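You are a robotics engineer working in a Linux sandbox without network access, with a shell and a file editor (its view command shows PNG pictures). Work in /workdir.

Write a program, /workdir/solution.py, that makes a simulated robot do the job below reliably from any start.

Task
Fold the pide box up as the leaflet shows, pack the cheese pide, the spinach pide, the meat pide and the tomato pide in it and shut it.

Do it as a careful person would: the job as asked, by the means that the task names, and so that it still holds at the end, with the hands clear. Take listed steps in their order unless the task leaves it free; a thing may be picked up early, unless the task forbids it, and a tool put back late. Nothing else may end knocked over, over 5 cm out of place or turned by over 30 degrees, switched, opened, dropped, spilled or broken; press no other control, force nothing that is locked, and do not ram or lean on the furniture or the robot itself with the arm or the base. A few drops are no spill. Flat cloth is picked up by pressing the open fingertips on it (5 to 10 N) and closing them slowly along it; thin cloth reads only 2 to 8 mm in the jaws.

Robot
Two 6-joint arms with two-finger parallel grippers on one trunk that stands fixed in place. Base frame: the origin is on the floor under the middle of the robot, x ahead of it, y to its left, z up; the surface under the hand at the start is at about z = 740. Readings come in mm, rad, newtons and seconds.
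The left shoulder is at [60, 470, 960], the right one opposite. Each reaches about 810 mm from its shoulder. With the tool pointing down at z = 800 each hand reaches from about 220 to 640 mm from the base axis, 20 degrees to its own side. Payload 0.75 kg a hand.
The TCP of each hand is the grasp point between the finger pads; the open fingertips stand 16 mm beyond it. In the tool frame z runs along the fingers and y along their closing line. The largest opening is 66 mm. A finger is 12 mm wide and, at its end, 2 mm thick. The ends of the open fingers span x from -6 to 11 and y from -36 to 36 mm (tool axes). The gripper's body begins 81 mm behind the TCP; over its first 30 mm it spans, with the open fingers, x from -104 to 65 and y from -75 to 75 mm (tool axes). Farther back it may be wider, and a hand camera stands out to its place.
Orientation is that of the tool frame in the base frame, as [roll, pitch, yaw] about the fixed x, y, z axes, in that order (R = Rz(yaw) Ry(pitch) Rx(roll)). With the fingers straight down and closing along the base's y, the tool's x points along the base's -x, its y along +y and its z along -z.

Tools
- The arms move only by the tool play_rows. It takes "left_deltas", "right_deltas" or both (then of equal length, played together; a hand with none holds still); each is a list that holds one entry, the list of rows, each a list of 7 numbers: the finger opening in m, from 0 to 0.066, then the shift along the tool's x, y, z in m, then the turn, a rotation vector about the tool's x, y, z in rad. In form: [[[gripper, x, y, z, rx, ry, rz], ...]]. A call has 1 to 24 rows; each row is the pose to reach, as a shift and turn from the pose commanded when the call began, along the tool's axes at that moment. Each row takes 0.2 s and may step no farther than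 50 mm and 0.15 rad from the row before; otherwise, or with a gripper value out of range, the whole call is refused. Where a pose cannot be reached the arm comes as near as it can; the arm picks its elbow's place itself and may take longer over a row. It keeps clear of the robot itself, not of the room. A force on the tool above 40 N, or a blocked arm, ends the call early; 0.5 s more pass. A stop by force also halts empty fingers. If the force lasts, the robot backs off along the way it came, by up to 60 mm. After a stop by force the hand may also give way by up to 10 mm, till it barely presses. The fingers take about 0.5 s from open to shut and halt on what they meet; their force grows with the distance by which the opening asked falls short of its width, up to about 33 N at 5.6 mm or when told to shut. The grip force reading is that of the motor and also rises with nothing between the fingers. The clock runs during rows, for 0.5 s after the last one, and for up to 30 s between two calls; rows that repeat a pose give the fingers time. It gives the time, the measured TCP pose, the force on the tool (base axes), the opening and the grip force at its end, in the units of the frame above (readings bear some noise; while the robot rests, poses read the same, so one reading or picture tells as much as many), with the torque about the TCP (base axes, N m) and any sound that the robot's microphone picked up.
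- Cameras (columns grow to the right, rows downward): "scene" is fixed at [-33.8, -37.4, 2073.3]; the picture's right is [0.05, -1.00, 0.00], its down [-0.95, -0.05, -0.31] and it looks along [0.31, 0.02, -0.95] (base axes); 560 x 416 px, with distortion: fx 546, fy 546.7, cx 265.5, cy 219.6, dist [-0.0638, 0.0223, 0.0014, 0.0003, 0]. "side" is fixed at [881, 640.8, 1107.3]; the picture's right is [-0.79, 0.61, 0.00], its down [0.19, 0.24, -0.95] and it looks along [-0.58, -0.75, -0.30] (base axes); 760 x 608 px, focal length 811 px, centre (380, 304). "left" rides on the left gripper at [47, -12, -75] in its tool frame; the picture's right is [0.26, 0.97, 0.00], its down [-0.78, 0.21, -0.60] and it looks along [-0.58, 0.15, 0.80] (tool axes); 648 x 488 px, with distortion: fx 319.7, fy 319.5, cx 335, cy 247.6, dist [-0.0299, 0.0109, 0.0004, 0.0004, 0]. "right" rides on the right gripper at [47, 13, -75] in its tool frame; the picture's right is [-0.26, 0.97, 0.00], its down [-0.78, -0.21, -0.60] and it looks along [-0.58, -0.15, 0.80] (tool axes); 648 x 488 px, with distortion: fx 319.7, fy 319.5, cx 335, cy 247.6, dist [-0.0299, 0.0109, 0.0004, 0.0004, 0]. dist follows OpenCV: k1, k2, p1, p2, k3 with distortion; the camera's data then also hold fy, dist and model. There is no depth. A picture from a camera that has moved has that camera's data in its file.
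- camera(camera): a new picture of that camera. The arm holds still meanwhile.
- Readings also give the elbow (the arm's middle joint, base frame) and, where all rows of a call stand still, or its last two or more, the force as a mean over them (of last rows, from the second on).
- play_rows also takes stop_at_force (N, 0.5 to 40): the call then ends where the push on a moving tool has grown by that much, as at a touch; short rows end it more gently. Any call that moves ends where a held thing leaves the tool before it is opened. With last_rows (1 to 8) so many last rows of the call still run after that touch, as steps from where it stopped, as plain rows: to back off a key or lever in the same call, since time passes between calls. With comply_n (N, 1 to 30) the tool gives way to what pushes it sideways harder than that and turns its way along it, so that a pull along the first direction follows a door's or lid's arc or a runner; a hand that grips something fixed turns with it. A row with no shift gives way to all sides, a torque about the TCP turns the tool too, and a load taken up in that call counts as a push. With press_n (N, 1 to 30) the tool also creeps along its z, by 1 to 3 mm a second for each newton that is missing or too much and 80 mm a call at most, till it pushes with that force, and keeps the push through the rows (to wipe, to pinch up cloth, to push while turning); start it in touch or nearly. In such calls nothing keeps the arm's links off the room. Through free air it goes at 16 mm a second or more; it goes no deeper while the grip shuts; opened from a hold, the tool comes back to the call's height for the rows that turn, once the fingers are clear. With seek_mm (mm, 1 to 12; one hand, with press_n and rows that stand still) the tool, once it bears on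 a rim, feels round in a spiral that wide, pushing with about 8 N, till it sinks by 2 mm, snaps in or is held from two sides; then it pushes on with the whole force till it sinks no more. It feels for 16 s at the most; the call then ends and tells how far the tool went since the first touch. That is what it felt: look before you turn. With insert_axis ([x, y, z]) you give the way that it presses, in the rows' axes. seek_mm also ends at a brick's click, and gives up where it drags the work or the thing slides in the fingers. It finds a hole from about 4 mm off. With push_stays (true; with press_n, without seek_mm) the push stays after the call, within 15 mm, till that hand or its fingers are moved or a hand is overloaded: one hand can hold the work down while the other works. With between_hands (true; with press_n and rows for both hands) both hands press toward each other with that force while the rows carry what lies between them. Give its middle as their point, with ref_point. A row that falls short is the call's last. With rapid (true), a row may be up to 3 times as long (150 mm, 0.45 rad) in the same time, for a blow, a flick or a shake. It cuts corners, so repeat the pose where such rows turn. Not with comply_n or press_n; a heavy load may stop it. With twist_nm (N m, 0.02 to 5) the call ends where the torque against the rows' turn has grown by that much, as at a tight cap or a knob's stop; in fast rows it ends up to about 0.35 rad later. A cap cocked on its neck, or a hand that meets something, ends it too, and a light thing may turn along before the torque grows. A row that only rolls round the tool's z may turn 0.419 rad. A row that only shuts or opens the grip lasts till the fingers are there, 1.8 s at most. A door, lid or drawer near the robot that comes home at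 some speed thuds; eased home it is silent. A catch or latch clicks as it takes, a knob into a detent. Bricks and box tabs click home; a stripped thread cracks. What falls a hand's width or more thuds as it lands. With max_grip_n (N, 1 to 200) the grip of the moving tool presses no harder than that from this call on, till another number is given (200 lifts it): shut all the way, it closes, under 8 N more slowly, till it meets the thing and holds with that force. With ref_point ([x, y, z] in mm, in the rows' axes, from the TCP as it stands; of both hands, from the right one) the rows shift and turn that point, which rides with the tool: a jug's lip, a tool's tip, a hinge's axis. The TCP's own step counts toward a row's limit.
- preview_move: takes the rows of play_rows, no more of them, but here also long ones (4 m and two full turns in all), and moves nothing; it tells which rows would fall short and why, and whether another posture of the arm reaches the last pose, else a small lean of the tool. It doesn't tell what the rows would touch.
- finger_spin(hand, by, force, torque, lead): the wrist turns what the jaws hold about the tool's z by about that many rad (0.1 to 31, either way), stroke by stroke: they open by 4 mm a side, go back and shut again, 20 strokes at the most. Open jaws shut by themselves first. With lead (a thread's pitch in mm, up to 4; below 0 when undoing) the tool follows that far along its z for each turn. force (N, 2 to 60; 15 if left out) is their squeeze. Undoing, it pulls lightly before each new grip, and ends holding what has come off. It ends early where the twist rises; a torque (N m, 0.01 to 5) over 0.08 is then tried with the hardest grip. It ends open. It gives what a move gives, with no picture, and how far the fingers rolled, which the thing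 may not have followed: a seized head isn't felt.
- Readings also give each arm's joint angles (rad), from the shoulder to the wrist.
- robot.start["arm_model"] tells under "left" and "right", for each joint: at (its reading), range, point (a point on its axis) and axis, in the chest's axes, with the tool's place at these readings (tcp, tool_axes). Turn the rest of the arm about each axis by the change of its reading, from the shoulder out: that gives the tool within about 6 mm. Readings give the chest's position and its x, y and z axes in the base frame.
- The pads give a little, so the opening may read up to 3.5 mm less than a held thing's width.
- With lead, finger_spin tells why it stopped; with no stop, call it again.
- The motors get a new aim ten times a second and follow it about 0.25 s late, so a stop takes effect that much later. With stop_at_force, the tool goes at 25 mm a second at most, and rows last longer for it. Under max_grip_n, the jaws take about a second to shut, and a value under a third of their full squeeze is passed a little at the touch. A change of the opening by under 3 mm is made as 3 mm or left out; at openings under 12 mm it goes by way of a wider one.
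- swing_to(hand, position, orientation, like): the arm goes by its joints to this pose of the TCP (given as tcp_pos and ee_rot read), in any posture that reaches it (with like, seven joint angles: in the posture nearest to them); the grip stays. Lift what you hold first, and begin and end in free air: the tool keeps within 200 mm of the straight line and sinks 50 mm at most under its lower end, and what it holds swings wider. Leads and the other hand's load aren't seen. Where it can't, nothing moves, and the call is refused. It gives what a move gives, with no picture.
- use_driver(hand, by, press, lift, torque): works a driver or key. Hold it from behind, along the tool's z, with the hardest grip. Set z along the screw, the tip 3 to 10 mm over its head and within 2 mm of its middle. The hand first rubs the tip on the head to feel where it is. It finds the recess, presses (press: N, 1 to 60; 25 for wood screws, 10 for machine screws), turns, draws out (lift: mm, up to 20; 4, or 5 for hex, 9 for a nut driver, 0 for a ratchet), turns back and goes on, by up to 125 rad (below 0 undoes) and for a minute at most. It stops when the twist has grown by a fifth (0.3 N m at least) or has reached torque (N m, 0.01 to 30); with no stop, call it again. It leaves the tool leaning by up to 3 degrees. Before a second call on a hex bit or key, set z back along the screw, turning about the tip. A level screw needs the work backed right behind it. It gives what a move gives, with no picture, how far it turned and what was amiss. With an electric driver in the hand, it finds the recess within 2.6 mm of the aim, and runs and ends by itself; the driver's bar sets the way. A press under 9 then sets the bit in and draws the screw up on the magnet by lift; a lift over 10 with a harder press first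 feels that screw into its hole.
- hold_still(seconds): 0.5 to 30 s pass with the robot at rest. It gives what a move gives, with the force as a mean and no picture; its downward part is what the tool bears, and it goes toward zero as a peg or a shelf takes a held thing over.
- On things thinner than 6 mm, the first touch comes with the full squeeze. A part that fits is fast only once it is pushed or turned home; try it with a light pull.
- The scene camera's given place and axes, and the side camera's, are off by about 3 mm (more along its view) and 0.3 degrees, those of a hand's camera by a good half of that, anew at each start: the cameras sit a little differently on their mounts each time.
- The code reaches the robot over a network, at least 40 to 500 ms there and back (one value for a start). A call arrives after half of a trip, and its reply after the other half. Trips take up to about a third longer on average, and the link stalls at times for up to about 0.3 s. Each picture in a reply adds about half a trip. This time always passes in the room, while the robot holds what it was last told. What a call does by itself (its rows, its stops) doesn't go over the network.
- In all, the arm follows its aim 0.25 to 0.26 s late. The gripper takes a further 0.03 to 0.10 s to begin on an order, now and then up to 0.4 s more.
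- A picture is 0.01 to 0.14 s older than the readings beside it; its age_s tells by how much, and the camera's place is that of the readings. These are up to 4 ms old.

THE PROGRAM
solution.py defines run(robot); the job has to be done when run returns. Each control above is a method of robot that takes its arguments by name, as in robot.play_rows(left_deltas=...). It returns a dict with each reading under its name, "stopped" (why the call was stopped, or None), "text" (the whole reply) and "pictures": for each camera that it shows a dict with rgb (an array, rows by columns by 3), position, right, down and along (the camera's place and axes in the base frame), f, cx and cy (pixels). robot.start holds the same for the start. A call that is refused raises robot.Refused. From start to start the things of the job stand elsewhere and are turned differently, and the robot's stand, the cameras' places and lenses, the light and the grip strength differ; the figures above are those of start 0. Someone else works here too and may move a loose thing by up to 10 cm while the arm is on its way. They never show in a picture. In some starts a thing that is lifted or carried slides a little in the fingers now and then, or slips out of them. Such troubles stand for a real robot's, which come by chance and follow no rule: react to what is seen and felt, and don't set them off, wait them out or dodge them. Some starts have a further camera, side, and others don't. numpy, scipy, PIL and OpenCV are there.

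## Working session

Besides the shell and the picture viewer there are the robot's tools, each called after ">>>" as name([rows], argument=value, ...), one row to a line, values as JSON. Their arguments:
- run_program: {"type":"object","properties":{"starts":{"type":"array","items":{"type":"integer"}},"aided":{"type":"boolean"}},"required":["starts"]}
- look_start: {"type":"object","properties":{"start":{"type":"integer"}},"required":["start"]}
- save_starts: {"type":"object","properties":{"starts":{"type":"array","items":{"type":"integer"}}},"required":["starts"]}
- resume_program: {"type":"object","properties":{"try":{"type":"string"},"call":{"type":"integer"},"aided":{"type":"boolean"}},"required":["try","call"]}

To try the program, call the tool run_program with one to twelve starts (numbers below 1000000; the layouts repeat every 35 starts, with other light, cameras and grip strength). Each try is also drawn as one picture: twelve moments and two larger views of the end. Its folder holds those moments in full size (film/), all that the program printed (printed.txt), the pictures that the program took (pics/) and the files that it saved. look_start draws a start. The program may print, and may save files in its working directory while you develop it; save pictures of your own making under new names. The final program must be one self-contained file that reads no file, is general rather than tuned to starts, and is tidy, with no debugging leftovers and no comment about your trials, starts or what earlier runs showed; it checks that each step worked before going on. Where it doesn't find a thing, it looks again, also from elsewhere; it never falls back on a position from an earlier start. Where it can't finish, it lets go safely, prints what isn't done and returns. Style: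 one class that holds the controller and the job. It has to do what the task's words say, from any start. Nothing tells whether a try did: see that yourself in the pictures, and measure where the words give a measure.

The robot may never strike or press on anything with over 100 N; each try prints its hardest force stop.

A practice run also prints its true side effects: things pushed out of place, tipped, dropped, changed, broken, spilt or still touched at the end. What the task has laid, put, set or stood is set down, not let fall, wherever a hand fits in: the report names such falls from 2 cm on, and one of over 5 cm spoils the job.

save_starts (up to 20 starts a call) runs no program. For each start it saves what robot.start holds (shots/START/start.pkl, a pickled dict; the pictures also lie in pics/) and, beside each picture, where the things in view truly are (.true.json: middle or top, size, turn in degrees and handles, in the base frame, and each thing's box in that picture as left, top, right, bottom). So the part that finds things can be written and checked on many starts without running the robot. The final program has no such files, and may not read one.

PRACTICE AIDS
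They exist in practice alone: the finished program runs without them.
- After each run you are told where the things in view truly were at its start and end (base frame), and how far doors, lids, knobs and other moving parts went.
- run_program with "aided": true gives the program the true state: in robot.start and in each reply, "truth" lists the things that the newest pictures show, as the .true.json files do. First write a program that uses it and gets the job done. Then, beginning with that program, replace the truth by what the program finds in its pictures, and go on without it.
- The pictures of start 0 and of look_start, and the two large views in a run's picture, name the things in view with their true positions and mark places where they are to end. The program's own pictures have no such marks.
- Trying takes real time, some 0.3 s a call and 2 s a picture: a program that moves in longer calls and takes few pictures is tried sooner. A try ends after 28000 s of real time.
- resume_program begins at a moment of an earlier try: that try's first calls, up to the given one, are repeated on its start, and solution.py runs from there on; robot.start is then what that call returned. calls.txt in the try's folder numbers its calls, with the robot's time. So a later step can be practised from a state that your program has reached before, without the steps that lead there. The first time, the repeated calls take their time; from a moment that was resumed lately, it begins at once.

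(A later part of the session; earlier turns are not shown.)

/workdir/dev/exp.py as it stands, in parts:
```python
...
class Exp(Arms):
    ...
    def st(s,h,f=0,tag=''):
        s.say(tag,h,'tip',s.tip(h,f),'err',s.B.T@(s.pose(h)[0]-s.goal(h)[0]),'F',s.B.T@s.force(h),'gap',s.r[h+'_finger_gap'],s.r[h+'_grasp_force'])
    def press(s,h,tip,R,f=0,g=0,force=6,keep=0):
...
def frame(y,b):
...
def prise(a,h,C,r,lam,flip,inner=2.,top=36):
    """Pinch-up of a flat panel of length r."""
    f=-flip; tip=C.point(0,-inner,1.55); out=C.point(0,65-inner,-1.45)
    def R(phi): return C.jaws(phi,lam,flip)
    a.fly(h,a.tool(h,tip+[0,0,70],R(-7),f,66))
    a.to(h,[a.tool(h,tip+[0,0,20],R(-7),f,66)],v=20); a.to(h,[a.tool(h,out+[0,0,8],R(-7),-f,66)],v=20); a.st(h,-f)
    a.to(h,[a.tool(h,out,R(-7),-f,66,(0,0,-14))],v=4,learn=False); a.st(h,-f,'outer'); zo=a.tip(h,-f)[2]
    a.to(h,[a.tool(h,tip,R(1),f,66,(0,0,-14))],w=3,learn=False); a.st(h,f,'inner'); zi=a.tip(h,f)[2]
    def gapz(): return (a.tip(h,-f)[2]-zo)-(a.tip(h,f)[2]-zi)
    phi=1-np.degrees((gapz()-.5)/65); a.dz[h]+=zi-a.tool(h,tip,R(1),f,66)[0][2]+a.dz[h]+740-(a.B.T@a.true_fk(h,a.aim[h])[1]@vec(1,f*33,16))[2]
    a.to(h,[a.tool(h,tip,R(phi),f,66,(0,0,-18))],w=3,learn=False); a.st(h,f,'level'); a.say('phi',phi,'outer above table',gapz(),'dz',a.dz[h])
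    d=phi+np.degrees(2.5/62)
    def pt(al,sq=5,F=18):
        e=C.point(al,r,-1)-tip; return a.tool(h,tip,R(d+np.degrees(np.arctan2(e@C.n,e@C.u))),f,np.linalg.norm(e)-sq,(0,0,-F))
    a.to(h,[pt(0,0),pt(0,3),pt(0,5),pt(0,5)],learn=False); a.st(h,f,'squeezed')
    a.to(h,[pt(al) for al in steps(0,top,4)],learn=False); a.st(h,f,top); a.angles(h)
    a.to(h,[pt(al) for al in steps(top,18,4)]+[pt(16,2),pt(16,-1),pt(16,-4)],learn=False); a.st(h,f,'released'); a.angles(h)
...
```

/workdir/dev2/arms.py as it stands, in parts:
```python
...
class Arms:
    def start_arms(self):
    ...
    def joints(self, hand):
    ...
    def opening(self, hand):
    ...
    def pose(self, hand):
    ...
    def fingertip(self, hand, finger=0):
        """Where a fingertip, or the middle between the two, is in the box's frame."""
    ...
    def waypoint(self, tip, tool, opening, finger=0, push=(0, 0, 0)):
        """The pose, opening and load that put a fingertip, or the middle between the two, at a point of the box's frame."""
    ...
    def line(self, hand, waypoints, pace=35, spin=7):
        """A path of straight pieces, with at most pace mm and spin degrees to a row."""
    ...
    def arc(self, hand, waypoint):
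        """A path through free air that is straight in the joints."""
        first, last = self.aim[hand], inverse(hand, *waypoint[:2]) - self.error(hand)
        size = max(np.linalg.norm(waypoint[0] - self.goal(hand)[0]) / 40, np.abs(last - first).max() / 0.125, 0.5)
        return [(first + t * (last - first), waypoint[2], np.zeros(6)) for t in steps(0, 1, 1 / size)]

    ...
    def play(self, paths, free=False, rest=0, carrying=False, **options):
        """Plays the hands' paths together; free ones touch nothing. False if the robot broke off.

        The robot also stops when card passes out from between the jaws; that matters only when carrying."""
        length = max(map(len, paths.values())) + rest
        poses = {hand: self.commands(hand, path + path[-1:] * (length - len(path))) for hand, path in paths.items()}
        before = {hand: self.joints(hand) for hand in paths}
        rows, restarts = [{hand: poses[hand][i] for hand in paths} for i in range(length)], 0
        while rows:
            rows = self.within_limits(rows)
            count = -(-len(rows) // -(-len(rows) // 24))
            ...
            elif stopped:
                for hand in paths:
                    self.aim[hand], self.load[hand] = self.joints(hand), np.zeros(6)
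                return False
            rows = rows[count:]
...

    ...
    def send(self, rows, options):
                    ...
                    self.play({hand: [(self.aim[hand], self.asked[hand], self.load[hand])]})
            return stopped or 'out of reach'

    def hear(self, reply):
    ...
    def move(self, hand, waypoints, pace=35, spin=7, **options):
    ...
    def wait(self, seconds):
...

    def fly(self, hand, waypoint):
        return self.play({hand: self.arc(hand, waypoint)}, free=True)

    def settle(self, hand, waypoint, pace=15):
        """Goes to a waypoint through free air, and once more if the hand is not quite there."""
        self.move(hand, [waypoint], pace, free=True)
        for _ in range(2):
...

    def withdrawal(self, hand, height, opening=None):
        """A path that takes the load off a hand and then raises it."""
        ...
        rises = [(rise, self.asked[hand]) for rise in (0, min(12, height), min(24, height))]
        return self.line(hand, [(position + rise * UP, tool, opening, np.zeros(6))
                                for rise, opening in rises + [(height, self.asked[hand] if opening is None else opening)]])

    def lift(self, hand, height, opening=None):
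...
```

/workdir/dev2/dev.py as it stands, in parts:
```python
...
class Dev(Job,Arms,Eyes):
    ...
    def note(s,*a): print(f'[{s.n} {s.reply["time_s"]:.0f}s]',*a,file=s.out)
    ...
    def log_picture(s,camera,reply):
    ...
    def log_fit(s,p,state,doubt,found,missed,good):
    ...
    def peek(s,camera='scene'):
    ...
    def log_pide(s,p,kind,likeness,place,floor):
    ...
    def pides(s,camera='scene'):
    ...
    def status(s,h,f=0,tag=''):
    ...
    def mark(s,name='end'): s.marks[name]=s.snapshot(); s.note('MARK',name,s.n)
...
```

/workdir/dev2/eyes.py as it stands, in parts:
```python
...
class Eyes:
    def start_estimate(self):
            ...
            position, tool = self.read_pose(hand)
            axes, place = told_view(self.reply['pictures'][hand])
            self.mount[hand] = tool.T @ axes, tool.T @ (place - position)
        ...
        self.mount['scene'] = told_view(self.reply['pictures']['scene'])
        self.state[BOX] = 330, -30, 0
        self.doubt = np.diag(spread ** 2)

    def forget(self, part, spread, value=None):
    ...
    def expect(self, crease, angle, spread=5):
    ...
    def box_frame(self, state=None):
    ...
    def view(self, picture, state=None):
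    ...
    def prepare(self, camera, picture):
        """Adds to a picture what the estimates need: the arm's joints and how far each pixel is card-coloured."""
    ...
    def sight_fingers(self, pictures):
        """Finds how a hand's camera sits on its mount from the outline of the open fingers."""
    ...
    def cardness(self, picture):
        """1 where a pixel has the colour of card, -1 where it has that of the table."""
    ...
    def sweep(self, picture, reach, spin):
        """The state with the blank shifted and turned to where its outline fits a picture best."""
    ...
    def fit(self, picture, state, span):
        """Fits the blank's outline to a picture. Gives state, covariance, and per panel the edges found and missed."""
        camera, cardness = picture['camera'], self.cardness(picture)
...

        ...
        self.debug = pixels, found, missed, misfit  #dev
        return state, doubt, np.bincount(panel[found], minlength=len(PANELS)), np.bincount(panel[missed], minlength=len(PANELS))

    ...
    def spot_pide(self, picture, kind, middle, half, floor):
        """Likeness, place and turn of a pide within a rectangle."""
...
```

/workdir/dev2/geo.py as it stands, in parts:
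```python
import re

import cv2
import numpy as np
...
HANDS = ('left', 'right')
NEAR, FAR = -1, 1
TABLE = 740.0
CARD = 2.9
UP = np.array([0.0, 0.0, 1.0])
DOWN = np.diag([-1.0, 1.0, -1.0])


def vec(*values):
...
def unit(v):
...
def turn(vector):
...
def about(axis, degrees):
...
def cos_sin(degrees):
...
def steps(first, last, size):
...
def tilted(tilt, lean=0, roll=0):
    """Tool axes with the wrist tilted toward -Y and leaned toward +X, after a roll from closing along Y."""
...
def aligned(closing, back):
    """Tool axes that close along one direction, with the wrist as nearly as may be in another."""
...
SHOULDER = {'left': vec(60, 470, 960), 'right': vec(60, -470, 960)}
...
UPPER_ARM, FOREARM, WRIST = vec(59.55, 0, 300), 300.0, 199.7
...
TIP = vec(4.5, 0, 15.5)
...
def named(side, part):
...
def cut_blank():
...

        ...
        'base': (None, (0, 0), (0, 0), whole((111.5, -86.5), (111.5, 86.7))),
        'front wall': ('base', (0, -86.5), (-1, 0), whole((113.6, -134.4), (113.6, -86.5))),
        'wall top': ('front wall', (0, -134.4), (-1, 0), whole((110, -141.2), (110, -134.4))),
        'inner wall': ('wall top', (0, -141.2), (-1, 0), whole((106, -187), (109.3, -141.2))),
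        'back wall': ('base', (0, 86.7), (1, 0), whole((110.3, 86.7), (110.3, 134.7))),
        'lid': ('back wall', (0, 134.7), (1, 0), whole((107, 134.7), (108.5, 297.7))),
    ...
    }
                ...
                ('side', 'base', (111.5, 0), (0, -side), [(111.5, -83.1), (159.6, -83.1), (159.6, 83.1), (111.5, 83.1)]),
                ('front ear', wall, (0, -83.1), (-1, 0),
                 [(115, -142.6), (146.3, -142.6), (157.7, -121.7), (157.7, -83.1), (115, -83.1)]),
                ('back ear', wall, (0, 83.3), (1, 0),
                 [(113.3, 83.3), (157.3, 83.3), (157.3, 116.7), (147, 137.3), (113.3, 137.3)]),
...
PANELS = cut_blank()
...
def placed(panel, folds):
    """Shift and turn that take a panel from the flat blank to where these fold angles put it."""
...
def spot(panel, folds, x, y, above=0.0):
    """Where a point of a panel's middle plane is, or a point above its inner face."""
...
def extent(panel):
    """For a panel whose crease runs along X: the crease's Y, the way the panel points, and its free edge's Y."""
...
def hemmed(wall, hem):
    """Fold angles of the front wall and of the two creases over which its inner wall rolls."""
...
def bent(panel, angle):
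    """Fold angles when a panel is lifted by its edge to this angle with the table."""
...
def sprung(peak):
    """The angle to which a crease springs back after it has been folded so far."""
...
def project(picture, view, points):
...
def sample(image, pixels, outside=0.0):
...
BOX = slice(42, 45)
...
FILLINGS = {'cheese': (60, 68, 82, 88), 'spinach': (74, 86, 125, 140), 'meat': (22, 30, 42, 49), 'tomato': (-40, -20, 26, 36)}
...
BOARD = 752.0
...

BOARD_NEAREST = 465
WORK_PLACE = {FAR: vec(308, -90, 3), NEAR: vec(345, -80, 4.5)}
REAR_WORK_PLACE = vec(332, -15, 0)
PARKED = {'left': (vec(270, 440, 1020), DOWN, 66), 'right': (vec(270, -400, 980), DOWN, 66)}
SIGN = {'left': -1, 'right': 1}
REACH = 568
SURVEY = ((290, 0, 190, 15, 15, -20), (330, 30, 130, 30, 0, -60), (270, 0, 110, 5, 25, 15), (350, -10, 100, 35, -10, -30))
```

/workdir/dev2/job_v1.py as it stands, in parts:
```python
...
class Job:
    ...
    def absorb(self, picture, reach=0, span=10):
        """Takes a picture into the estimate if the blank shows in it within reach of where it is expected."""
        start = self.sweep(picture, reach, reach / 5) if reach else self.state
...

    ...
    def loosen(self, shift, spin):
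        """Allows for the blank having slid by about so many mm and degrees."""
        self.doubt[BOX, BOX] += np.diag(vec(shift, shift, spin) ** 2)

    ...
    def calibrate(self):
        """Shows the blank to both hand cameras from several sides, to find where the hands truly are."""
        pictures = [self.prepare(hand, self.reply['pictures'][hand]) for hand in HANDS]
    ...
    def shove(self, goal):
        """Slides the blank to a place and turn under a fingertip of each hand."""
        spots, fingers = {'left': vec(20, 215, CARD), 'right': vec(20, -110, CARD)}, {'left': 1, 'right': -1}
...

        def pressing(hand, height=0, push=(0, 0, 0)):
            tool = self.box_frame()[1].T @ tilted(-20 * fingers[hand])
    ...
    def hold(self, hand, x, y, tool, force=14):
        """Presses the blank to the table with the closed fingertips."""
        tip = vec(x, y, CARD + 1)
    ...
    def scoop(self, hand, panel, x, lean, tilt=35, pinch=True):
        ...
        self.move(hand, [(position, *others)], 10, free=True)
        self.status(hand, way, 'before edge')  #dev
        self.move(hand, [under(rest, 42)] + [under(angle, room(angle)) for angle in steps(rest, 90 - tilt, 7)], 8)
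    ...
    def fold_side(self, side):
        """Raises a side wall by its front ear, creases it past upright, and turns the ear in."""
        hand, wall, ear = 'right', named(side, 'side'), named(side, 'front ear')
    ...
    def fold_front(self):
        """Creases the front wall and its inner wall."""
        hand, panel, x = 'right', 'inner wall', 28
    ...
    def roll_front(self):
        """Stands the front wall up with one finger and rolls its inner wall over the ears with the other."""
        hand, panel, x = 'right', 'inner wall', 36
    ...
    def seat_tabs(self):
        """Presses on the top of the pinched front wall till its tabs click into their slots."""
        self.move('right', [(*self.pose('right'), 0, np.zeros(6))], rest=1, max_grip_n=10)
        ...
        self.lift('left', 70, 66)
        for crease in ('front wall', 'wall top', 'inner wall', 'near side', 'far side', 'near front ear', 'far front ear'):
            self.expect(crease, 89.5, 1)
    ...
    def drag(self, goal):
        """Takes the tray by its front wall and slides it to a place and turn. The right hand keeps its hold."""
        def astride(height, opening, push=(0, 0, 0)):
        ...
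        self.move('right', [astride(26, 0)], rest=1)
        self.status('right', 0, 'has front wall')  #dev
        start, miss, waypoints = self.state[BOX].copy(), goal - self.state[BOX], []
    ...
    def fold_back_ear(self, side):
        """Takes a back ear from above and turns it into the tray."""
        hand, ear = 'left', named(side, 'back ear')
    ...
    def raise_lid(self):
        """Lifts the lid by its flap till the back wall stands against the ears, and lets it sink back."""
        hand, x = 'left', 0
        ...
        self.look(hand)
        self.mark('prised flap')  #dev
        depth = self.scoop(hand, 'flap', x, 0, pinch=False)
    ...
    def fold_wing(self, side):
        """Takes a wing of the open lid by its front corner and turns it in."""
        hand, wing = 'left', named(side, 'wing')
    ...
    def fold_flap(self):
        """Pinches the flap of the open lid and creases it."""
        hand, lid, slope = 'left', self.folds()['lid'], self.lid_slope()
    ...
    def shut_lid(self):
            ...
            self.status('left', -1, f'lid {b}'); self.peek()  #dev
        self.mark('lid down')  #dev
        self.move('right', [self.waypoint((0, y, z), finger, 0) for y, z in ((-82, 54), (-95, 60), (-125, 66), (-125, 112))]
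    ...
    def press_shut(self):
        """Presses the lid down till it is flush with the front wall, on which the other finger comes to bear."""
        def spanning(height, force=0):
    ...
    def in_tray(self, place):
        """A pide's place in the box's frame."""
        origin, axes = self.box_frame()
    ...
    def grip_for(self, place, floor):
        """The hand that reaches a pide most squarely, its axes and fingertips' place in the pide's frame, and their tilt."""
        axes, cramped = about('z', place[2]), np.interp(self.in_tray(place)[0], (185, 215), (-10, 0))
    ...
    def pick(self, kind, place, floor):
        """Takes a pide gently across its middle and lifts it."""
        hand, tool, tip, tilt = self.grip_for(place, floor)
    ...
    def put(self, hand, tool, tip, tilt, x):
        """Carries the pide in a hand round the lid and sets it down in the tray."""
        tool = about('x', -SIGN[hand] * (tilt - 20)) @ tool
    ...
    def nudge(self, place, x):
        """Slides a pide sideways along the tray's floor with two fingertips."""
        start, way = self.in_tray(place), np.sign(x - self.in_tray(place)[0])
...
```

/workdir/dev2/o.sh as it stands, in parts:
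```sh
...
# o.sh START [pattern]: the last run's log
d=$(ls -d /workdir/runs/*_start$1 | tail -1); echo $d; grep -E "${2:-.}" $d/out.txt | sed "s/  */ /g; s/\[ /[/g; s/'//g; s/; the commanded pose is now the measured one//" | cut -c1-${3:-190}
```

```bash
cd /workdir/runs; ls 059_start17 | grep -v fit_ | head -20; cat 059_start17/printed.txt | tail -12; grep -vE "settle|CHECK" 059_start17/out.txt | sed "s/  */ /g; s/\[ /[/g; s/'//g; s/; the commanded pose is now the measured one//" | cut -c1-175 | tail -n +231 | head -40; cat 061_start17/out.txt | cut -c1-170 | grep -v peek | tail -16
```

```text
calls.txt
film
film.png
marks.pkl
moves.pkl
out.txt
pics
pics.pkl
printed.txt
solution.py
    try: a.work()
         ~~~~~~^^
  File "/workdir/dev2/job.py", line 27, in work
    self.pack(kind, drop, slot)
    ~~~~~~~~~^^^^^^^^^^^^^^^^^^
  File "/workdir/dev2/job.py", line 608, in pack
    if abs(self.in_tray(place)[0] - slot) > 8:
           ~~~~~~~~~~~~^^^^^^^
  File "/workdir/dev2/job.py", line 521, in in_tray
    return vec(*((vec(*place[:2], TABLE) - origin) @ axes)[:2], (place[2] - self.state[BOX][2] + 90) % 180 - 90)
                       ~~~~~^^^^
TypeError: 'NoneType' object is not subscriptable
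[287 548s] true cheese [28.8 -1.6 14. ] yaw 0 tilt 0 box [341.2 -25.4 0.1]
[290 558s] lost command right [-1.5 10.8 -13.9 -0.5 11.5 -1.9]
[291 561s] nudged right tip [49.3 -0.7 8.5] err [-0.8 -0.2 0.6] rot [0.2 -0.2 -0.1] F [-6.6 -6.1 1. ] gap 49.8
[293 563s] true cheese [74.8 -3.3 14. ] yaw -1 tilt 0 box [345.2 -25.2 0.4]
[293 563s] MARK packed cheese 293
[294 567s] lost command right [12.9 17.3 -12.7 -1.6 -5.4 12. ]
[295 567s] see scene ok 482/8 box [344.3 -16.6 1.1] err [-1.2 23. 0.8] FW89 WT87 IW90 BW36 LID2 FLAP63 ns90 nfe89 nbe80 nw85 fs91 ffe89 fbe86 fw83 | true FW90 WT78 IW100 FLAP5
[295 567s] pide spinach scene 0.83 floor 752 [576. 30. -1.] in box [232.6 42. -2.1] err [1. 12. 2.] ([752.0, 773.0], 0)
[295 567s] grip left 35.2 15.600000000000001 10.200000000000001 563.4659044847604
[296 571s] lost command left [0.7 -11.9 19.5 -2.2 -4.4 2.4]
[297 571s] pide spinach left 0.68 floor 740 [582. 24. 0.] in box [238.5 35.9 -1.1] err [7. 6. 3.] ([752.0, 773.0], 0)
[297 571s] pide spinach left 0.63 floor 752 [575. 35. -1.] in box [231.7 47.1 -2.1] err [0. 17. 2.] ([752.0, 773.0], 0)
[298 572s] lost command left [3.8 9.3 -12.5 -7.7 8.8 10.7]
[299 572s] pide spinach left 0.55 floor 740 [585. 23. 2.] in box [241.5 34.9 0.9] err [10. 5. 5.] ([752.0, 773.0], 0)
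[299 572s] pide spinach left 0.51 floor 752 [575. 36. -1.] in box [231.7 48.1 -2.1] err [0. 18. 2.] ([752.0, 773.0], 0)
[301 574s] pide spinach left 0.50 floor 752 [574. 35. 0.] in box [230.7 47.1 -1.1] err [-1. 17. 3.] ([752.0, 773.0], 0)
[304 578s] at pide left tip [232.1 47.4 20.3] err [0.3 -0.7 -1.4] rot [0.2 0. -0. ] F [-4.2 4.5 0.7] gap 58.1
[305 580s] has pide left tip [231.9 47.4 20.6] err [0.2 -0.7 -1.1] rot [0.2 0. -0.2] F [2.2 -1.1 -0.6] gap 42.6
[305 580s] 5.2
[306 583s] !! stopped in row 7 (left hand): the held thing left the tool []
[306 583s] lifted left tip [224.5 61.2 87.5] err [0. 0. 0.] rot [0. 0. 0.] F [0.8 -1.4 0.2] gap 15.2
[307 583s] peek left [345.2 -25.2 0.4] WT78 IW100 BW38 fs89 ffe90 fbe85 fw83 
[307 583s] {name: spinach pide, centre: [535.0, 44.0, 758.0], size: [124.0, 42.0, 21.0], yaw: -89.0, tilt: 48, foot_top_z: [734.0, 782.0]}
[308 586s] over tray left tip [-2.9 1.6 105.8] err [6.7 -2.2 11.8] rot [-1. -1.3 0.3] F [2.1 -5.2 -0.4] gap 0.0
[309 586s] true cheese [74.8 -3.3 14. ] yaw -1 tilt 0 box [345.2 -25.2 0.4]
[311 590s] set down left tip [-2.2 -0.9 26. ] err [7.4 -4.7 12.4] rot [-1. -1.3 0.6] F [0.7 -1.8 -0.8] gap 0.0
[312 590s] true cheese [74.8 -3.3 14. ] yaw -1 tilt 0 box [345.2 -25.2 0.4]
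[314 594s] see left ok 145/1 tip [-41.8 36.3 127.7] moved [-2.2 -0.8 -0.4] box [344.6 -16.9 1.2] err [-0.5 8.4 0.8] FW89 WT87 IW90 BW38 FLAP64 ns90 nfe89 nbe79 nw85 fs91 ffe89
[314 594s] pide spinach left 0.16 floor 743 [283.6 -84.9 11. ] in box [-62.4 -66.7 9.8] err [-251.4 -128.9 10. ] ([734.0, 782.0], 48)
[315 594s] true cheese [74.9 -3.2 14. ] yaw -1 tilt 0 box [345.1 -25.3 0.4]
[315 594s] MARK end 315
[299 572s]   pide spinach left 0.52 floor 752 [574.  35.  -1.] in box [231.5  47.2  -2.1] err [-1. 17.  2.] ([752.0, 773.0], 0)
[301 575s]       settle left [ 0.7 -0.7 -1.1]
[302 576s]       settle left [1.7 0.6 0.9]
[308 582s] 0 37.6 3.3 ([573.0, 17.0, 763.0], -91.0, 0)
[310 583s] 0 37.6 2.7 ([573.0, 17.0, 763.0], -91.0, 0)
[312 584s] 0 37.6 3.1 ([573.0, 17.0, 763.0], -91.0, 0)
[314 586s] 8 37.6 2.6 ([572.0, 18.0, 767.0], -91.0, 0)
[316 587s] 16 37.6 2.7 ([573.0, 17.0, 777.0], -91.0, 0)
[318 589s] 26 37.6 2.6 ([572.0, 18.0, 784.0], -91.0, 1)
[320 590s] 36 37.6 2.9 ([574.0, 17.0, 797.0], -91.0, 1)
[322 591s] 46 37.6 2.2 ([574.0, 17.0, 808.0], -91.0, 1)
[324 593s] 56 37.6 2.7 ([574.0, 17.0, 817.0], -91.0, 1)
[326 594s] 66 37.6 2.9 ([574.0, 17.0, 828.0], -91.0, 1)
[328 596s] 76 37.6 2.6 ([573.0, 16.0, 838.0], -91.0, 0)
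[330 597s] 76 37.6 2.8 ([573.0, 16.0, 839.0], -92.0, 1)
[330 597s] MARK end 330
```

```bash
cd /workdir/runs; for s in 10 34; do grep -E "has pide|lifted|set down|   true|nudged|grip|pressed|flap in|flap pushed|lid [0-9]|on wall|!!" 059_start$s/out.txt | sed "s/  */ /g; s/\[ /[/g; s/'//g; s/; the commanded pose is now the measured one//; s/rot \[[^]]*\]//" | cut -c1-130 | tail -48; done | head -64
```

```text
[327 527s] true spinach [-7.2 -1.8 13. ] yaw -1 tilt 0 box [347.2 -21.2 -0.3]
[331 538s] nudged right tip [-51.3 -1. 10. ] err [0.5 -0.1 2.2]  F [3.7 5.4 -0.6] gap 50.0
[333 540s] true cheese [74.1 -3.3 14. ] yaw 1 tilt 0 box [346.9 -21.2 -0.4]
[333 540s] true spinach [-75.9 -0.3 13. ] yaw -2 tilt 0 box [346.9 -21.2 -0.4]
[335 543s] grip right 34.4 5.200000000000005 -4.599999999999995 559.0519333549419
[344 552s] has pide right tip [172.8 -19.9 17.3] err [0.5 -0. -1.9]  F [-1.1 -0. -0.1] gap 41.0
[345 554s] lifted right tip [173.4 -33.8 84.6] err [0.6 0.2 -0.2]  F [5.2 1.4 -1.6] gap 36.4
[348 558s] true cheese [74.1 -3.3 14. ] yaw 1 tilt 0 box [346.9 -21.2 -0.4]
[348 558s] true spinach [-75.9 -0.3 13. ] yaw -2 tilt 0 box [346.9 -21.2 -0.4]
[348 558s] true meat [-5. 11.2 94. ] yaw -1 tilt 14 box [346.9 -21.2 -0.4]
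[350 561s] set down right tip [-4. 4.2 10. ] err [1. 0.3 -1.2]  F [-0.7 0.5 -0.9] gap 36.4
[351 561s] true cheese [74.1 -3.3 14. ] yaw 1 tilt 0 box [346.9 -21.2 -0.4]
[351 561s] true spinach [-75.9 -0.3 13. ] yaw -2 tilt 0 box [346.9 -21.2 -0.4]
[351 561s] true meat [-5. 10.2 15. ] yaw -3 tilt 5 box [346.9 -21.2 -0.4]
[354 564s] true cheese [74.1 -3.3 14. ] yaw 1 tilt 0 box [346.9 -21.2 -0.4]
[354 564s] true spinach [-75.9 -0.3 13. ] yaw -2 tilt 0 box [346.9 -21.2 -0.4]
[354 564s] true meat [-4. 10.2 13. ] yaw -3 tilt 0 box [346.9 -21.2 -0.4]
[357 572s] nudged right tip [7. 5.6 8.5] err [-0. -0.4 0.6]  F [-5. -5.9 0.8] gap 50.0
[359 574s] true cheese [74.1 -3.3 14. ] yaw 1 tilt 0 box [346.9 -21.1 -0.5]
[359 574s] true spinach [-75.9 -0.5 13. ] yaw -2 tilt 0 box [346.9 -21.1 -0.5]
[359 574s] true meat [32. 9.3 13. ] yaw -4 tilt 0 box [346.9 -21.1 -0.5]
[361 577s] grip right 20.0 0.0 -10.0 524.7365159147904
[370 587s] has pide right tip [167.9 -171.1 21.6] err [0.6 0.5 1.2]  F [1.2 1.2 -1.8] gap 40.7
[371 589s] lifted right tip [170.4 -181.5 87.7] err [-0.3 -1. -0.8]  F [-1.8 0. -1.4] gap 34.9
[374 592s] true cheese [74.1 -3.3 14. ] yaw 1 tilt 0 box [346.9 -21.1 -0.5]
[374 592s] true spinach [-75.9 -0.5 13. ] yaw -2 tilt 0 box [346.9 -21.1 -0.5]
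[374 592s] true meat [32. 9.3 13. ] yaw -4 tilt 0 box [346.9 -21.1 -0.5]
[374 592s] true tomato [-23. 5.9 77. ] yaw -1 tilt 0 box [346.9 -21.1 -0.5]
[376 595s] set down right tip [-21. 3.2 12.3] err [-0.1 -0.7 0.1]  F [-2.2 -4.6 2.3] gap 34.9
[377 595s] true cheese [74.1 -3.3 14. ] yaw 1 tilt 0 box [346.9 -21.1 -0.5]
[377 595s] true spinach [-75.9 -0.5 13. ] yaw -2 tilt 0 box [346.9 -21.1 -0.5]
[377 595s] true meat [32. 9.3 13. ] yaw -4 tilt 0 box [346.9 -21.1 -0.5]
[377 595s] true tomato [-22. 5.9 14. ] yaw 0 tilt 1 box [346.9 -21.1 -0.5]
[380 598s] true cheese [74.1 -3.3 14. ] yaw 1 tilt 0 box [346.9 -21.1 -0.5]
[380 598s] true spinach [-75.9 -0.5 13. ] yaw -2 tilt 0 box [346.9 -21.1 -0.5]
[380 598s] true meat [32. 9.3 13. ] yaw -4 tilt 0 box [346.9 -21.1 -0.5]
[380 598s] true tomato [-22. 5.9 14. ] yaw 0 tilt 0 box [346.9 -21.1 -0.5]
[384 610s] on wall right tip [-1.6 -82.5 52.2] err [-1.4 -0.5 0.1]  F [-3.3 -3.5 17.2] gap 0.0
[387 618s] lid 98 left tip [-1.1 76.5 121.9] err [-1. -3.6 2.7]  F [0.2 -0.8 -1.2] gap 60.1
[389 620s] lid 125 left tip [-3.3 55.9 91.9] err [-3. -4.4 0.6]  F [-1.1 -0.2 -0.6] gap 60.1
[391 622s] lid 142 left tip [-3.1 47.7 79.2] err [-2.8 -3. -1. ]  F [-1.9 3.1 -0.5] gap 56.9
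[393 623s] lid 158 left tip [-3.3 41.3 66.5] err [-3.1 -1.9 -2.5]  F [-1. -0.3 -1.1] gap 54.0
[396 629s] flap pushed right tip [-2.8 -60.6 88.9] err [-2.7 5.2 2.3]  F [-0.6 2. 0.5] gap 0.0
[398 632s] flap in right tip [-2.6 -69.9 53.4] err [-2.4 4.5 2.4]  F [-0.6 0.4 0.8] gap 0.0
[398 632s] flap in left tip [-2.7 38.5 56.5] err [-2.4 -2.4 -1.7]  F [1.4 -2.7 -1.8] gap 54.0
[399 632s] MARK flap in 399
[403 639s] pressed right tip [-1. -83.2 51.1] err [-1. -2.3 -1. ]  F [1.6 -0. 27.8] gap 19.4
[406 649s] pressed right tip [-1.2 -83.5 50.8] err [-1.2 -2.7 -1.3]  F [-0.4 -0.4 26.7] gap 19.4
[331 552s] true spinach [-15.1 -1.7 13. ] yaw -1 tilt 0 box [347.1 -13.2 0.5]
[335 564s] nudged right tip [-51.2 2.1 11.4] err [0.6 2.2 3.5]  F [2.7 6.6 -1.7] gap 49.7
[337 566s] true cheese [73.3 0.6 14. ] yaw 2 tilt 0 box [346.7 -13.2 0.4]
[337 566s] true spinach [-77.7 1.7 13. ] yaw -1 tilt 0 box [346.7 -13.2 0.4]
[339 570s] grip right 34.4 5.200000000000005 3.400000000000003 566.4530266469266
[349 580s] has pide right tip [222.8 -29.9 19.7] err [1.2 0.8 0.9]  F [1.5 1.9 -0.1] gap 40.0
[350 582s] lifted right tip [221.6 -45.5 84.4] err [2.6 -0.8 0.1]  F [4.9 3.2 -1.8] gap 36.4
[353 586s] true cheese [73.3 0.6 14. ] yaw 2 tilt 0 box [346.7 -13.2 0.4]
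[353 586s] true spinach [-77.7 1.7 13. ] yaw -1 tilt 0 box [346.7 -13.2 0.4]
[353 586s] true meat [-6.6 9.2 94. ] yaw -1 tilt 14 box [346.7 -13.2 0.4]
[355 589s] set down right tip [-3.3 4.2 11. ] err [1.6 0.2 0.3]  F [-1.7 -0.7 -0.8] gap 36.4
[356 589s] true cheese [73.3 0.6 14. ] yaw 2 tilt 0 box [346.7 -13.2 0.4]
[356 589s] true spinach [-77.7 1.7 13. ] yaw -1 tilt 0 box [346.7 -13.2 0.4]
[356 589s] true meat [-6.6 8.2 14. ] yaw -1 tilt 3 box [346.7 -13.2 0.4]
[359 592s] true cheese [73.3 0.6 14. ] yaw 2 tilt 0 box [346.7 -13.2 0.4]
[359 592s] true spinach [-77.7 1.7 13. ] yaw -1 tilt 0 box [346.7 -13.2 0.4]
```

```bash
cd /workdir/dev2; cp job.py job_v2.py; cp arms.py arms_v2.py; cp eyes.py eyes_v2.py; cp geo.py geo_v2.py
cat > job.py <<'EOF'
from geo import *


class Job:
    def __init__(self, robot):
        self.robot, self.reply = robot, robot.start
        self.holding, self.way_back, self.creasing = None, None, ()
        self.start_arms()
        self.start_estimate()

    def plan(self):
        sides = (FAR, NEAR)
        return [('find the blank', self.find_blank), ('calibrate the hands', self.calibrate),
                *((f'fold the {named(side, "side")} and its front ear', self.fold_side, side) for side in sides),
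                ('fold and lock the front wall', self.close_front),
                *((f'fold the {named(side, "back ear")}', self.fold_back_ear, side) for side in sides),
                ('raise the lid', self.raise_lid),
                *((f'fold the {named(side, "wing")}', self.fold_wing, side) for side in sides),
                ('fold the flap', self.fold_flap),
                *((f'pack the {kind} pide', self.pack, kind) for kind in FILLINGS),
                ('shut the lid', self.shut_lid)]

    def work(self):
        plan = self.plan()
        while plan and self.insist(*plan[0]):
            plan.pop(0)
        print('Not done: ' + '; '.join(name for name, *_ in plan) if plan else 'The box is folded, packed and shut.')

    def insist(self, name, step, *arguments):
        """Does a step. After a setback it lets go, takes stock and tries again."""
        self.creasing = ()
        for _ in range(ATTEMPTS):
            try:
                step(*arguments)
                self.mark(name)  #dev
                return True
            except (RuntimeError, self.robot.Refused) as trouble:
                print(f'Could not {name}: {trouble}')
                self.note('SETBACK', name, trouble)  #dev
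                self.stand_clear()
                self.review()
                self.mark(f'setback {self.n}')  #dev
        return False

    def require(self, condition, trouble):
        if not condition:
            raise RuntimeError(trouble)

    def stand_clear(self):
        """Puts back what is being carried, lets go of the box and takes both hands away."""
        def backing(hand, back, rise):
            position, tool = self.pose(hand)
            position = position - back * tool[:, 2]
            position[2] += np.clip(TABLE + 240 - position[2], 0, rise)
            return self.line(hand, [(position, tool, max(self.opening(hand), 24 * (rise > 0)), NO_LOAD)], 20)
        if self.way_back:
            with suppress(RuntimeError, self.robot.Refused):
                self.set_down(*self.way_back)
        self.holding = self.way_back = None
        for back, rise in ((0, 0), (0, 2), (40, 15), (0, 130)):
            with suppress(RuntimeError, self.robot.Refused):
                self.play({hand: backing(hand, back, rise) for hand in HANDS}, max_grip_n=200)
        with suppress(RuntimeError, self.robot.Refused):
            self.park(*HANDS)

    def park(self, *hands):
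        self.play({hand: self.arc(hand, PARKED[hand]) for hand in hands}, free=True)

    # Looking

    def picture(self, camera):
        reply = self.robot.camera(camera=camera)
        self.log_picture(camera, reply)  #dev
        return self.prepare(camera, reply['pictures'][camera])

    def viewpoints(self):
        """Pictures of the table: the scene's, then those of each hand from several places above it."""
        yield self.picture('scene')
        for hand in HANDS:
            for aside in (300, 90):
                self.fly(hand, (vec(330, -SIGN[hand] * aside, TABLE + 270), DOWN, 66))
                yield self.picture(hand)
            self.park(hand)

    def absorb(self, picture, reach=0, span=10):
        """Takes a picture into the estimate if the blank shows in it within reach of where it is expected."""
        start = self.sweep(picture, reach, reach / 5) if reach else self.state
        state, doubt, found, missed = self.fit(picture, start, span)
        good = found >= 15 and missed < 0.2 * found
        self.log_fit(picture, state, doubt, found, missed, good)  #dev
        if good:
            self.state, self.doubt = state, doubt
        return good

    def look(self, camera, reach=0, span=10):
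        return self.absorb(self.picture(camera), reach, span)

    def loosen(self, shift, spin):
        """Allows for the blank having slid by about so many mm and degrees."""
        self.doubt[BOX, BOX] += np.diag(vec(shift, shift, spin) ** 2)

    def judge(self, picture, guesses, span):
        """Adopts the guess at some fold angles that a picture bears out best; the first has the benefit of the doubt."""
        before, verdicts = (self.state, self.doubt), []
        for guess in guesses:
            self.state, self.doubt = before[0].copy(), before[1].copy()
            for crease, angle in guess.items():
                self.expect(crease, angle, 8)
            _, _, found, missed = self.fit(picture, self.state, span)
            verdicts.append((found - 2 * missed + 20 * (not verdicts), self.state, self.doubt))
        self.note('  judge', [v[0] for v in verdicts])  #dev
        _, self.state, self.doubt = max(verdicts, key=lambda verdict: verdict[0])
        self.absorb(picture, span=span)

    def stands(self, angles):
        return all(abs(self.folds()[crease] - angle) < 24 for crease, angle in angles.items())

    def confirm(self, camera, angles, span=15):
        """Looks whether creases have come to these angles or stand as they did before."""
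        self.judge(self.picture(camera), (angles, {crease: self.folds()[crease] for crease in angles}), span)
        self.require(self.stands(angles), 'the fold has not held')

    def was_moved(self):
        """Whether the box is no longer where it was; if so, the estimate follows it."""
        picture, state, doubt = self.picture('scene'), self.state.copy(), self.doubt.copy()
        place = self.sweep(picture, 115, 24)[BOX]
        self.note('  swept', place - state[BOX])  #dev
        if apart(place, state[BOX]) > 9:
            self.forget(BOX, (20, 20, 6), place)
            if self.absorb(picture, span=7) and apart(self.state[BOX], state[BOX]) > 7:
                return True
            self.state, self.doubt = state, doubt
        return False

    def check_place(self):
        self.require(not self.was_moved(), 'the box has been moved')

    def review(self):
        """Finds the box again, and the angles of the creases that were being worked."""
        self.was_moved()
        self.loosen(3, 1.5)
        picture = self.picture('scene')
        for crease in self.creasing:
            self.judge(picture, [{crease: angle} for angle in (self.folds()[crease], 0, 30, 60, 88)], 7)

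    def find_blank(self):
        self.forget(BOX, (100, 100, 30), WORK_MIDDLE)
        self.require(any(self.absorb(picture, 170, 7) for picture in self.viewpoints()), 'it is not in sight')

    def calibrate(self):
        """Shows the blank to both hand cameras from several sides, to find where the hands truly are."""
        pictures, centre = {hand: [] for hand in HANDS}, self.state[BOX][1]
        for x, aside, height, tilt, lean, roll in SURVEY:
            poses = {hand: (vec(x, k * max(k * centre + 120 + k * 60, 50) + k * aside, TABLE + height),
                            tilted(-k * tilt, lean, k * roll), 66) for hand, k in zip(HANDS, (1, -1))}
            self.play({hand: self.arc(hand, poses[hand]) for hand in HANDS}, free=True)
            for hand in HANDS:
                pictures[hand].append(self.picture(hand))
        self.check_place()
        for hand in HANDS:
            self.sight_fingers([self.prepare(hand, self.robot.start['pictures'][hand])] + pictures[hand])
        doubt = self.doubt.copy()
        for reach in (90, 0):
            self.doubt = doubt.copy()
            used = [[self.absorb(picture, reach, 15) for picture in pair] for pair in zip(*pictures.values())]
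        self.require(np.sum(used, 0).min() >= 2, 'the blank does not show well enough')

    # Moving and holding the box

    def bring(self, goal, slack):
        if apart(goal, self.state[BOX]) > slack:
            if self.folds()['inner wall'] < 75:
                self.shove(goal)
            else:
                self.drag(goal)
                self.let_go('right')
            self.require(apart(goal, self.state[BOX]) < 20, 'the box has not slid to its place')

    def shove(self, goal):
        """Slides the blank to a place and turn under a fingertip of each hand."""
        spots, fingers = {'left': vec(20, 215, CARD), 'right': vec(20, -110, CARD)}, {'left': 1, 'right': -1}
        if self.folds()['front wall'] > 20:
            spots['right'][1] = -25
        origin, axes = self.box_frame()
        for point in spots.values():
            point += axes[0] * max(0, 280 - origin[0] - axes[0] @ point)
            point[0] = min(point[0], 85)

        def pressing(hand, height=0, push=(0, 0, 0)):
            tool = self.box_frame()[1].T @ tilted(-20 * fingers[hand])
            return self.waypoint(spots[hand] + height * UP, tool, 66, fingers[hand], push)
        self.play({hand: self.arc(hand, pressing(hand, 70)) for hand in HANDS}, free=True)
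        self.check_place()
        for hand in HANDS:
            self.look(hand)
        self.play({hand: self.line(hand, [pressing(hand, 8)], 20) for hand in HANDS}, free=True)
        self.play({hand: self.line(hand, [pressing(hand, 0, -8 * UP)], 4) for hand in HANDS})
        for _ in range(4):
            start, miss = self.state[BOX].copy(), goal - self.state[BOX]
            if apart(goal, start) < 4:
                break
            spots = {hand: self.fingertip(hand, fingers[hand]) for hand in HANDS}
            shift = vec(*miss[:2], 0) @ about('z', start[2])
            waypoints = {hand: [] for hand in HANDS}
            for t in steps(0, 1, 8 / np.linalg.norm(miss * (1, 1, 3))):
                self.state[BOX] = start + t * miss
                for hand in HANDS:
                    drag = unit((shift + np.radians(miss[2]) * np.cross(UP, spots[hand])) * (1, 1, 0))
                    waypoints[hand].append(pressing(hand, 0, 4 * drag - 8 * UP))
            self.play({hand: self.line(hand, waypoints[hand]) for hand in HANDS})
            self.loosen(12, 4)
            self.look('scene', 30, 5)
            for hand in HANDS:
                self.look(hand)
        self.play({hand: self.withdrawal(hand, 70) for hand in HANDS}, free=True)
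        self.loosen(2, 1)

    def hold(self, hand, x, y, tool, force=14):
        """Presses the blank to the table with the closed fingertips."""
        tip = vec(x, y, CARD + 1)
        self.fly(hand, self.waypoint(tip + 75 * UP, tool, 0))
        self.check_place()
        self.move(hand, [self.waypoint(tip + 10 * UP, tool, 0)], 20, free=True)
        self.move(hand, [self.waypoint(tip, tool, 0, push=-force * UP)], 4)
        self.status(hand, 0, 'holds')  #dev
        self.require(self.fingertip(hand)[2] < 15, 'the hand has not come down on the base')

    def drag(self, goal):
        """Takes the tray by its front wall and slides it to a place and turn. The right hand keeps its hold."""
        def astride(height, opening, push=(0, 0, 0)):
            return self.waypoint((20, -83, height), DOWN, opening, push=push)
        self.fly('right', astride(110, 66))
        self.check_place()
        self.look('right')
        self.move('right', [astride(66, 34), astride(29, 34)], 20, free=True)
        self.move('right', [astride(29, 0)], rest=1)
        self.status('right', 0, 'has front wall')  #dev
        self.require(5 < self.opening('right') < 14, 'the front wall is not in the jaws')
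        start, miss, waypoints = self.state[BOX].copy(), goal - self.state[BOX], []
        for t in steps(0, 1, 12 / max(12, np.linalg.norm(miss * (1, 1, 4)))):
            self.state[BOX] = start + t * miss
            waypoints.append(astride(29, 0))
        self.move('right', waypoints + [astride(29, 0, -5 * UP)])
        self.loosen(4, 2)
        self.holding = 'wall'

    def hold_base(self):
        """Has the right hand press the tray down while the left works on the lid."""
        if self.holding == 'wall':
            self.let_go('right')
        if self.holding != 'base':
            self.bring(REAR_WORK_PLACE, 20)
            self.hold('right', 0, 0, tilted(18))
            self.holding = 'base'

    def let_go(self, hand):
        self.move(hand, [(*self.pose(hand), opening, NO_LOAD) for opening in (0, 0, 24, 24)])
        self.lift(hand, 70, 66)
        self.holding = None
        self.look(hand)

    def check_pinch(self, hand, panel):
        self.status(hand, 0, 'pinches ' + panel)  #dev
        self.require(0.8 < self.opening(hand) < 10, f'the {panel} is not in the jaws')

    # Getting hold of a panel that lies flat

    def prise(self, hand, panel, x, lean, peak):
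        """Makes the edge of a flat panel stand off the table."""
        _, way, edge = extent(panel)
        for low, shift in NIPS:
            if self.folds()[panel] < 11:
                self.nip(hand, panel, x, lean, peak, low, shift)
            self.fly(hand, self.waypoint((x, edge + 10 * way, 50), tilted(-35 * way, lean), 66, way))
            self.expect(panel, sprung(peak) / 2, 12)
            if any(self.look(hand, span=span) for span in (32, 22)) and self.folds()[panel] >= 11:
                return
        raise RuntimeError(f'the {panel} stays flat')

    def nip(self, hand, panel, x, lean, peak, low, shift):
        """Nips a panel between its edge and the card behind its crease, and bends it up."""
        crease, way, edge = extent(panel)
        heel, rest = vec(x, crease - way * min(63 - abs(edge - crease), 5), CARD), sprung(peak)

        def spanning(angle, spare, height=0):
            chord = spot(panel, {panel: angle}, x, edge, low - CARD / 2) - heel
            tool = tilted(way * np.degrees(np.arctan2(chord[2], way * chord[1])), lean)
            span = min(66, np.linalg.norm(chord) + max(spare, 0))
            tip = heel + vec(0, way * shift, 5 * abs(cos_sin(lean)[1]) + height)
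            position, tool, _, load = self.waypoint(tip, tool, span, -way, -20 * UP * (height == 0))
            return position, tool, span + min(spare, 0), load
        self.fly(hand, spanning(0, 30, 70))
        self.look(hand)
        self.move(hand, [spanning(0, 3, 25)], 20, free=True)
        self.look(hand)
        self.settle(hand, spanning(0, 3, 7))
        self.move(hand, [spanning(0, 3, 0.5), spanning(0, 3)], 4)
        self.status(hand, -way, 'heel')  #dev
        self.move(hand, [spanning(0, 0), spanning(0, -7)], rest=2, max_grip_n=14)
        self.status(hand, -way, 'nipped')  #dev
        self.move(hand, [spanning(angle, -7) for angle in steps(0, peak, 4)])
        self.status(hand, -way, 'peak'); self.peek(hand)  #dev
        self.move(hand, [spanning(angle, -7) for angle in steps(peak, rest + 3, 5)] + [spanning(rest, spare) for spare in (-1, 4)],
                  max_grip_n=200)
        self.lift(hand, 35, 66)
        self.loosen(4, 2)

    def scoop(self, hand, panel, x, lean, depth, pinch=True):
        """Slips a finger under a raised edge, ever deeper as it lifts it, and closes the jaws on the panel."""
        _, way, edge = extent(panel)
        tool, height = tilted(-35 * way, lean), spot(panel, self.folds(), x, edge, -CARD / 2)[2]

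        def rim(angle):
            return spot(panel, bent(panel, angle), x, edge, -CARD / 2)

        def under(angle, opening, back=0):
            room = (rim(angle)[2] - 2.5 - 5 * abs(cos_sin(lean)[1])) / -tool[2, 2]
            return self.waypoint(rim(angle) + min(depth, room) * tool[:, 2] + vec(0, way * back, 0), tool, opening, way)

        def jaws(angle):
            cos, sin = cos_sin(angle + 35)
            return (depth * cos + 3) / sin + 7 if pinch else 50
        rest = min(range(60), key=lambda angle: abs(rim(angle)[2] - height))
        position, *others = under(rest, 45, 12)
        self.move(hand, [(position + 25 * UP, *others)], free=True)
        self.move(hand, [(position, *others)], 10, free=True)
        self.status(hand, way, 'before edge')  #dev
        self.move(hand, [under(rest, 42)] + [under(angle, jaws(angle)) for angle in steps(rest, 55, 7)], 8)
        if pinch:
            self.move(hand, [(*under(55, CARD)[:2], 0, NO_LOAD)], rest=1)
            self.check_pinch(hand, panel)

    # The folds

    def fold_side(self, side):
        """Raises a side wall by its front ear, creases it past upright, and turns the ear in."""
        hand, wall, ear = 'right', named(side, 'side'), named(side, 'front ear')
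        inward, upright = (20, 84) if side == NEAR else (8, 90)
        self.creasing, folded = (wall, ear), {wall: 87, ear: 84}
        if self.stands(folded):
            return
        self.require(self.folds()[wall] < 20, 'the wall is stuck half way')

        def held(raised, turned, swung=upright, opening=0, pull=0, back=0):
            folds = {wall: raised, ear: turned}
            axes, (cos, sin) = placed(ear, folds)[1], cos_sin(swung)
            tool = aligned(axes[:, 2], axes @ vec(side * sin, -cos, 0))
            grip = spot(ear, folds, side * (136 - 6 * cos_sin(inward)[1]), extent(ear)[2] + 8)
            push = pull * placed(wall, {wall: raised + 0.7 * turned})[1][:, 2]
            return self.waypoint(grip + (6 - back) * tool[:, 2], tool, opening, push=push)

        def creasing(first, last, size):
            return [held(angle, min(0, 2 * (137 - angle))) for angle in steps(first, last, size)]
        self.bring(WORK_PLACE[side], 6)
        self.hold('left', -52 * side, 28, tilted(-32))
        self.mark('holding for ' + wall)  #dev
        self.prise(hand, ear, 131 * side, -side * inward, 46)
        self.scoop(hand, ear, 136 * side, -side * inward, 14)
        self.move(hand, [held(angle, 55, np.interp(angle, (0, 85), (-inward, upright)), pull=5) for angle in steps(0, 85, 5)],
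                  max_grip_n=16)
        self.check_pinch(hand, ear)
        self.move(hand, [held(93 - angle / 7, angle) for angle in steps(55, 0, 7)] + creasing(93, 148, 5), max_grip_n=200)
        self.wait(10)
        self.move(hand, creasing(148, 90, 6) + [held(max(86, 90 - angle / 8), angle) for angle in steps(0, 158, 8)], spin=8.3)
        self.check_pinch(hand, ear)
        self.move(hand, [held(np.interp(angle, (88, 120), (91, 86)), angle) for angle in steps(158, 88, 8)]
                  + [held(91, 88, opening=16, back=back) for back in (0, 0, 60)], spin=8.3)
        self.loosen(3, 1.5)
        self.lift('left', 70, 66)
        self.confirm('right', folded)
        self.look('left', span=15)

    def close_front(self):
        self.creasing = ('front wall', 'inner wall')
        self.bring(WORK_PLACE[NEAR], 20)
        self.hold('left', -10, 70, tilted(-45), 22)
        self.mark('holding for front')  #dev
        if self.folds()['front wall'] < 20:
            self.crease_front()
        self.roll_front()
        self.seat_tabs()

    def crease_front(self):
        """Creases the front wall and its inner wall."""
        hand, panel, x, depth = 'right', 'inner wall', 28, 14

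        def held(wall, hem, strain=0, opening=0, back=0):
            tool = tilted(90 - wall - hem)
            return self.waypoint(spot(panel, hemmed(wall, hem), x, extent(panel)[2] + depth) - back * tool[:, 2], tool, opening,
                                 push=strain * (9 * tool[:, 1] + 5 * tool[:, 2]))
        self.prise(hand, panel, x, 0, 52)
        self.scoop(hand, panel, x, 0, depth)
        self.move(hand, [held(34 - 8 * t, 21 + 89 * t, min(1, 3 * t) * 0.7) for t in steps(0, 1, 0.09)])
        self.status(hand, 0, 'hemmed'); self.peek(hand)  #dev
        self.move(hand, [held(wall, 136 - wall) for wall in steps(26, 82, 7)], rest=3)
        self.check_pinch(hand, panel)
        self.move(hand, [held(wall, 54) for wall in steps(82, 38, 7)] + [held(38, 54, 0, 14, back) for back in (0, 0, depth + 25)])
        self.peek(hand)  #dev
        for crease, angle in hemmed(38, 56).items():
            self.expect(crease, angle)
        self.mark('creased front')  #dev

    def roll_front(self):
        """Stands the front wall up with one finger and rolls its inner wall over the ears with the other."""
        hand, panel, x = 'right', 'inner wall', 36

        def raising(wall, back=0, height=0):
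            folds, tool = {'front wall': wall}, tilted(np.interp(wall, (40, 80), (50, 66)))
            return self.waypoint(spot('front wall', folds, x, -122, -CARD / 2) - back * tool[:, 2] + height * UP, tool, 66, -1,
                                 placed('front wall', folds)[1][:, 2] * np.interp(wall, (30, 80), (0, 6)))

        def rolling(hem):
            folds = hemmed(89, hem)
            tip = spot(panel, folds, x, extent(panel)[2] + 7, -CARD / 2)
            span = tip[1:] - (-88.5, np.interp(hem, (55, 95, 125, 180), (38, 29, 19, 15)))
            tilt = min(np.degrees(np.arctan2(span[1], span[0])), 0.7 * (178 - hem))
            push = placed(panel, folds)[1][:, 2] * np.interp(hem, (50, 100, 130, 170), (0, 6, 5, 0))
            return self.waypoint(tip, tilted(tilt), span[0] / cos_sin(tilt)[0] - np.interp(hem, (90, 150), (0, 2)), 1,
                                 push + vec(0, np.interp(hem, (50, 100, 130, 170), (5, 5, 7, 3)), 0))
        self.move(hand, [raising(14, 70, 35), raising(14, 70)], 25, free=True)
        self.move(hand, [raising(14)] + [raising(wall) for wall in steps(14, 88, 8)], 15)
        for first, last in ((40, 90), (90, 120), (120, 140), (140, 160), (160, 176)):
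            self.move(hand, [rolling(hem) for hem in steps(first, last, 6)], 15, rest=1)
        self.status(hand, 1, 'rolled'); self.peek(hand)  #dev
        position, tool, _, load = rolling(180)
        self.move(hand, [(position, tool, 0, load)], rest=2)
        self.wait_until(lambda: self.opening(hand) < 11, 24)
        self.status(hand, 1, 'squeezed'); self.peek(hand)  #dev
        self.require(6 < self.opening(hand) < 14, 'the inner wall has not come down against the front wall')

    def seat_tabs(self):
        """Presses on the top of the pinched front wall till its tabs click into their slots."""
        tool, self.clicked = tilted(-70, 5), False
        self.move('right', [(*self.pose('right'), 0, NO_LOAD)], rest=1, max_grip_n=10)
        self.lift('left', 45)
        self.move('left', [self.waypoint((-80, y, z), tool, 0) for y, z in ((-20, 75), (-91, 63))], free=True)
        self.move('left', [self.waypoint((-80, -91, 53.5), tool, 0, push=-33 * UP)], 4)
        self.move('right', [(*self.pose('right'), 0, np.r_[-22 * UP, 0, 0, 0])])
        self.wait_until(lambda: self.clicked, 60)
        self.status('right', 1, 'pulling'); self.status('left', 0, 'pressing'); self.peek('right')  #dev
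        self.move('right', [(*self.pose('right'), opening, NO_LOAD) for opening in (0, 0, 24)], max_grip_n=200)
        self.lift('right', 70, 66)
        self.wait(6)
        self.lift('left', 70, 66)
        self.require(self.clicked, 'the tabs have not clicked')
        for crease in ('front wall', 'wall top', 'inner wall', 'near side', 'far side', 'near front ear', 'far front ear'):
            self.expect(crease, 89.5, 1)
        self.loosen(4, 2)
        for camera in HANDS:
            self.look(camera, span=15)
        self.move('left', [self.waypoint((-60, 30, 150), tilted(-45), 66)], free=True)
        self.fly('left', self.waypoint((0, 200, 150), tilted(-20), 66))

    def fold_back_ear(self, side):
        """Takes a back ear from above and turns it into the tray."""
        hand, ear = 'left', named(side, 'back ear')
        self.creasing, first = (ear,), np.clip(self.folds()[ear], 0, 56)

        def held(angle, opening=0, height=0):
            folds = {**self.folds(), ear: angle}
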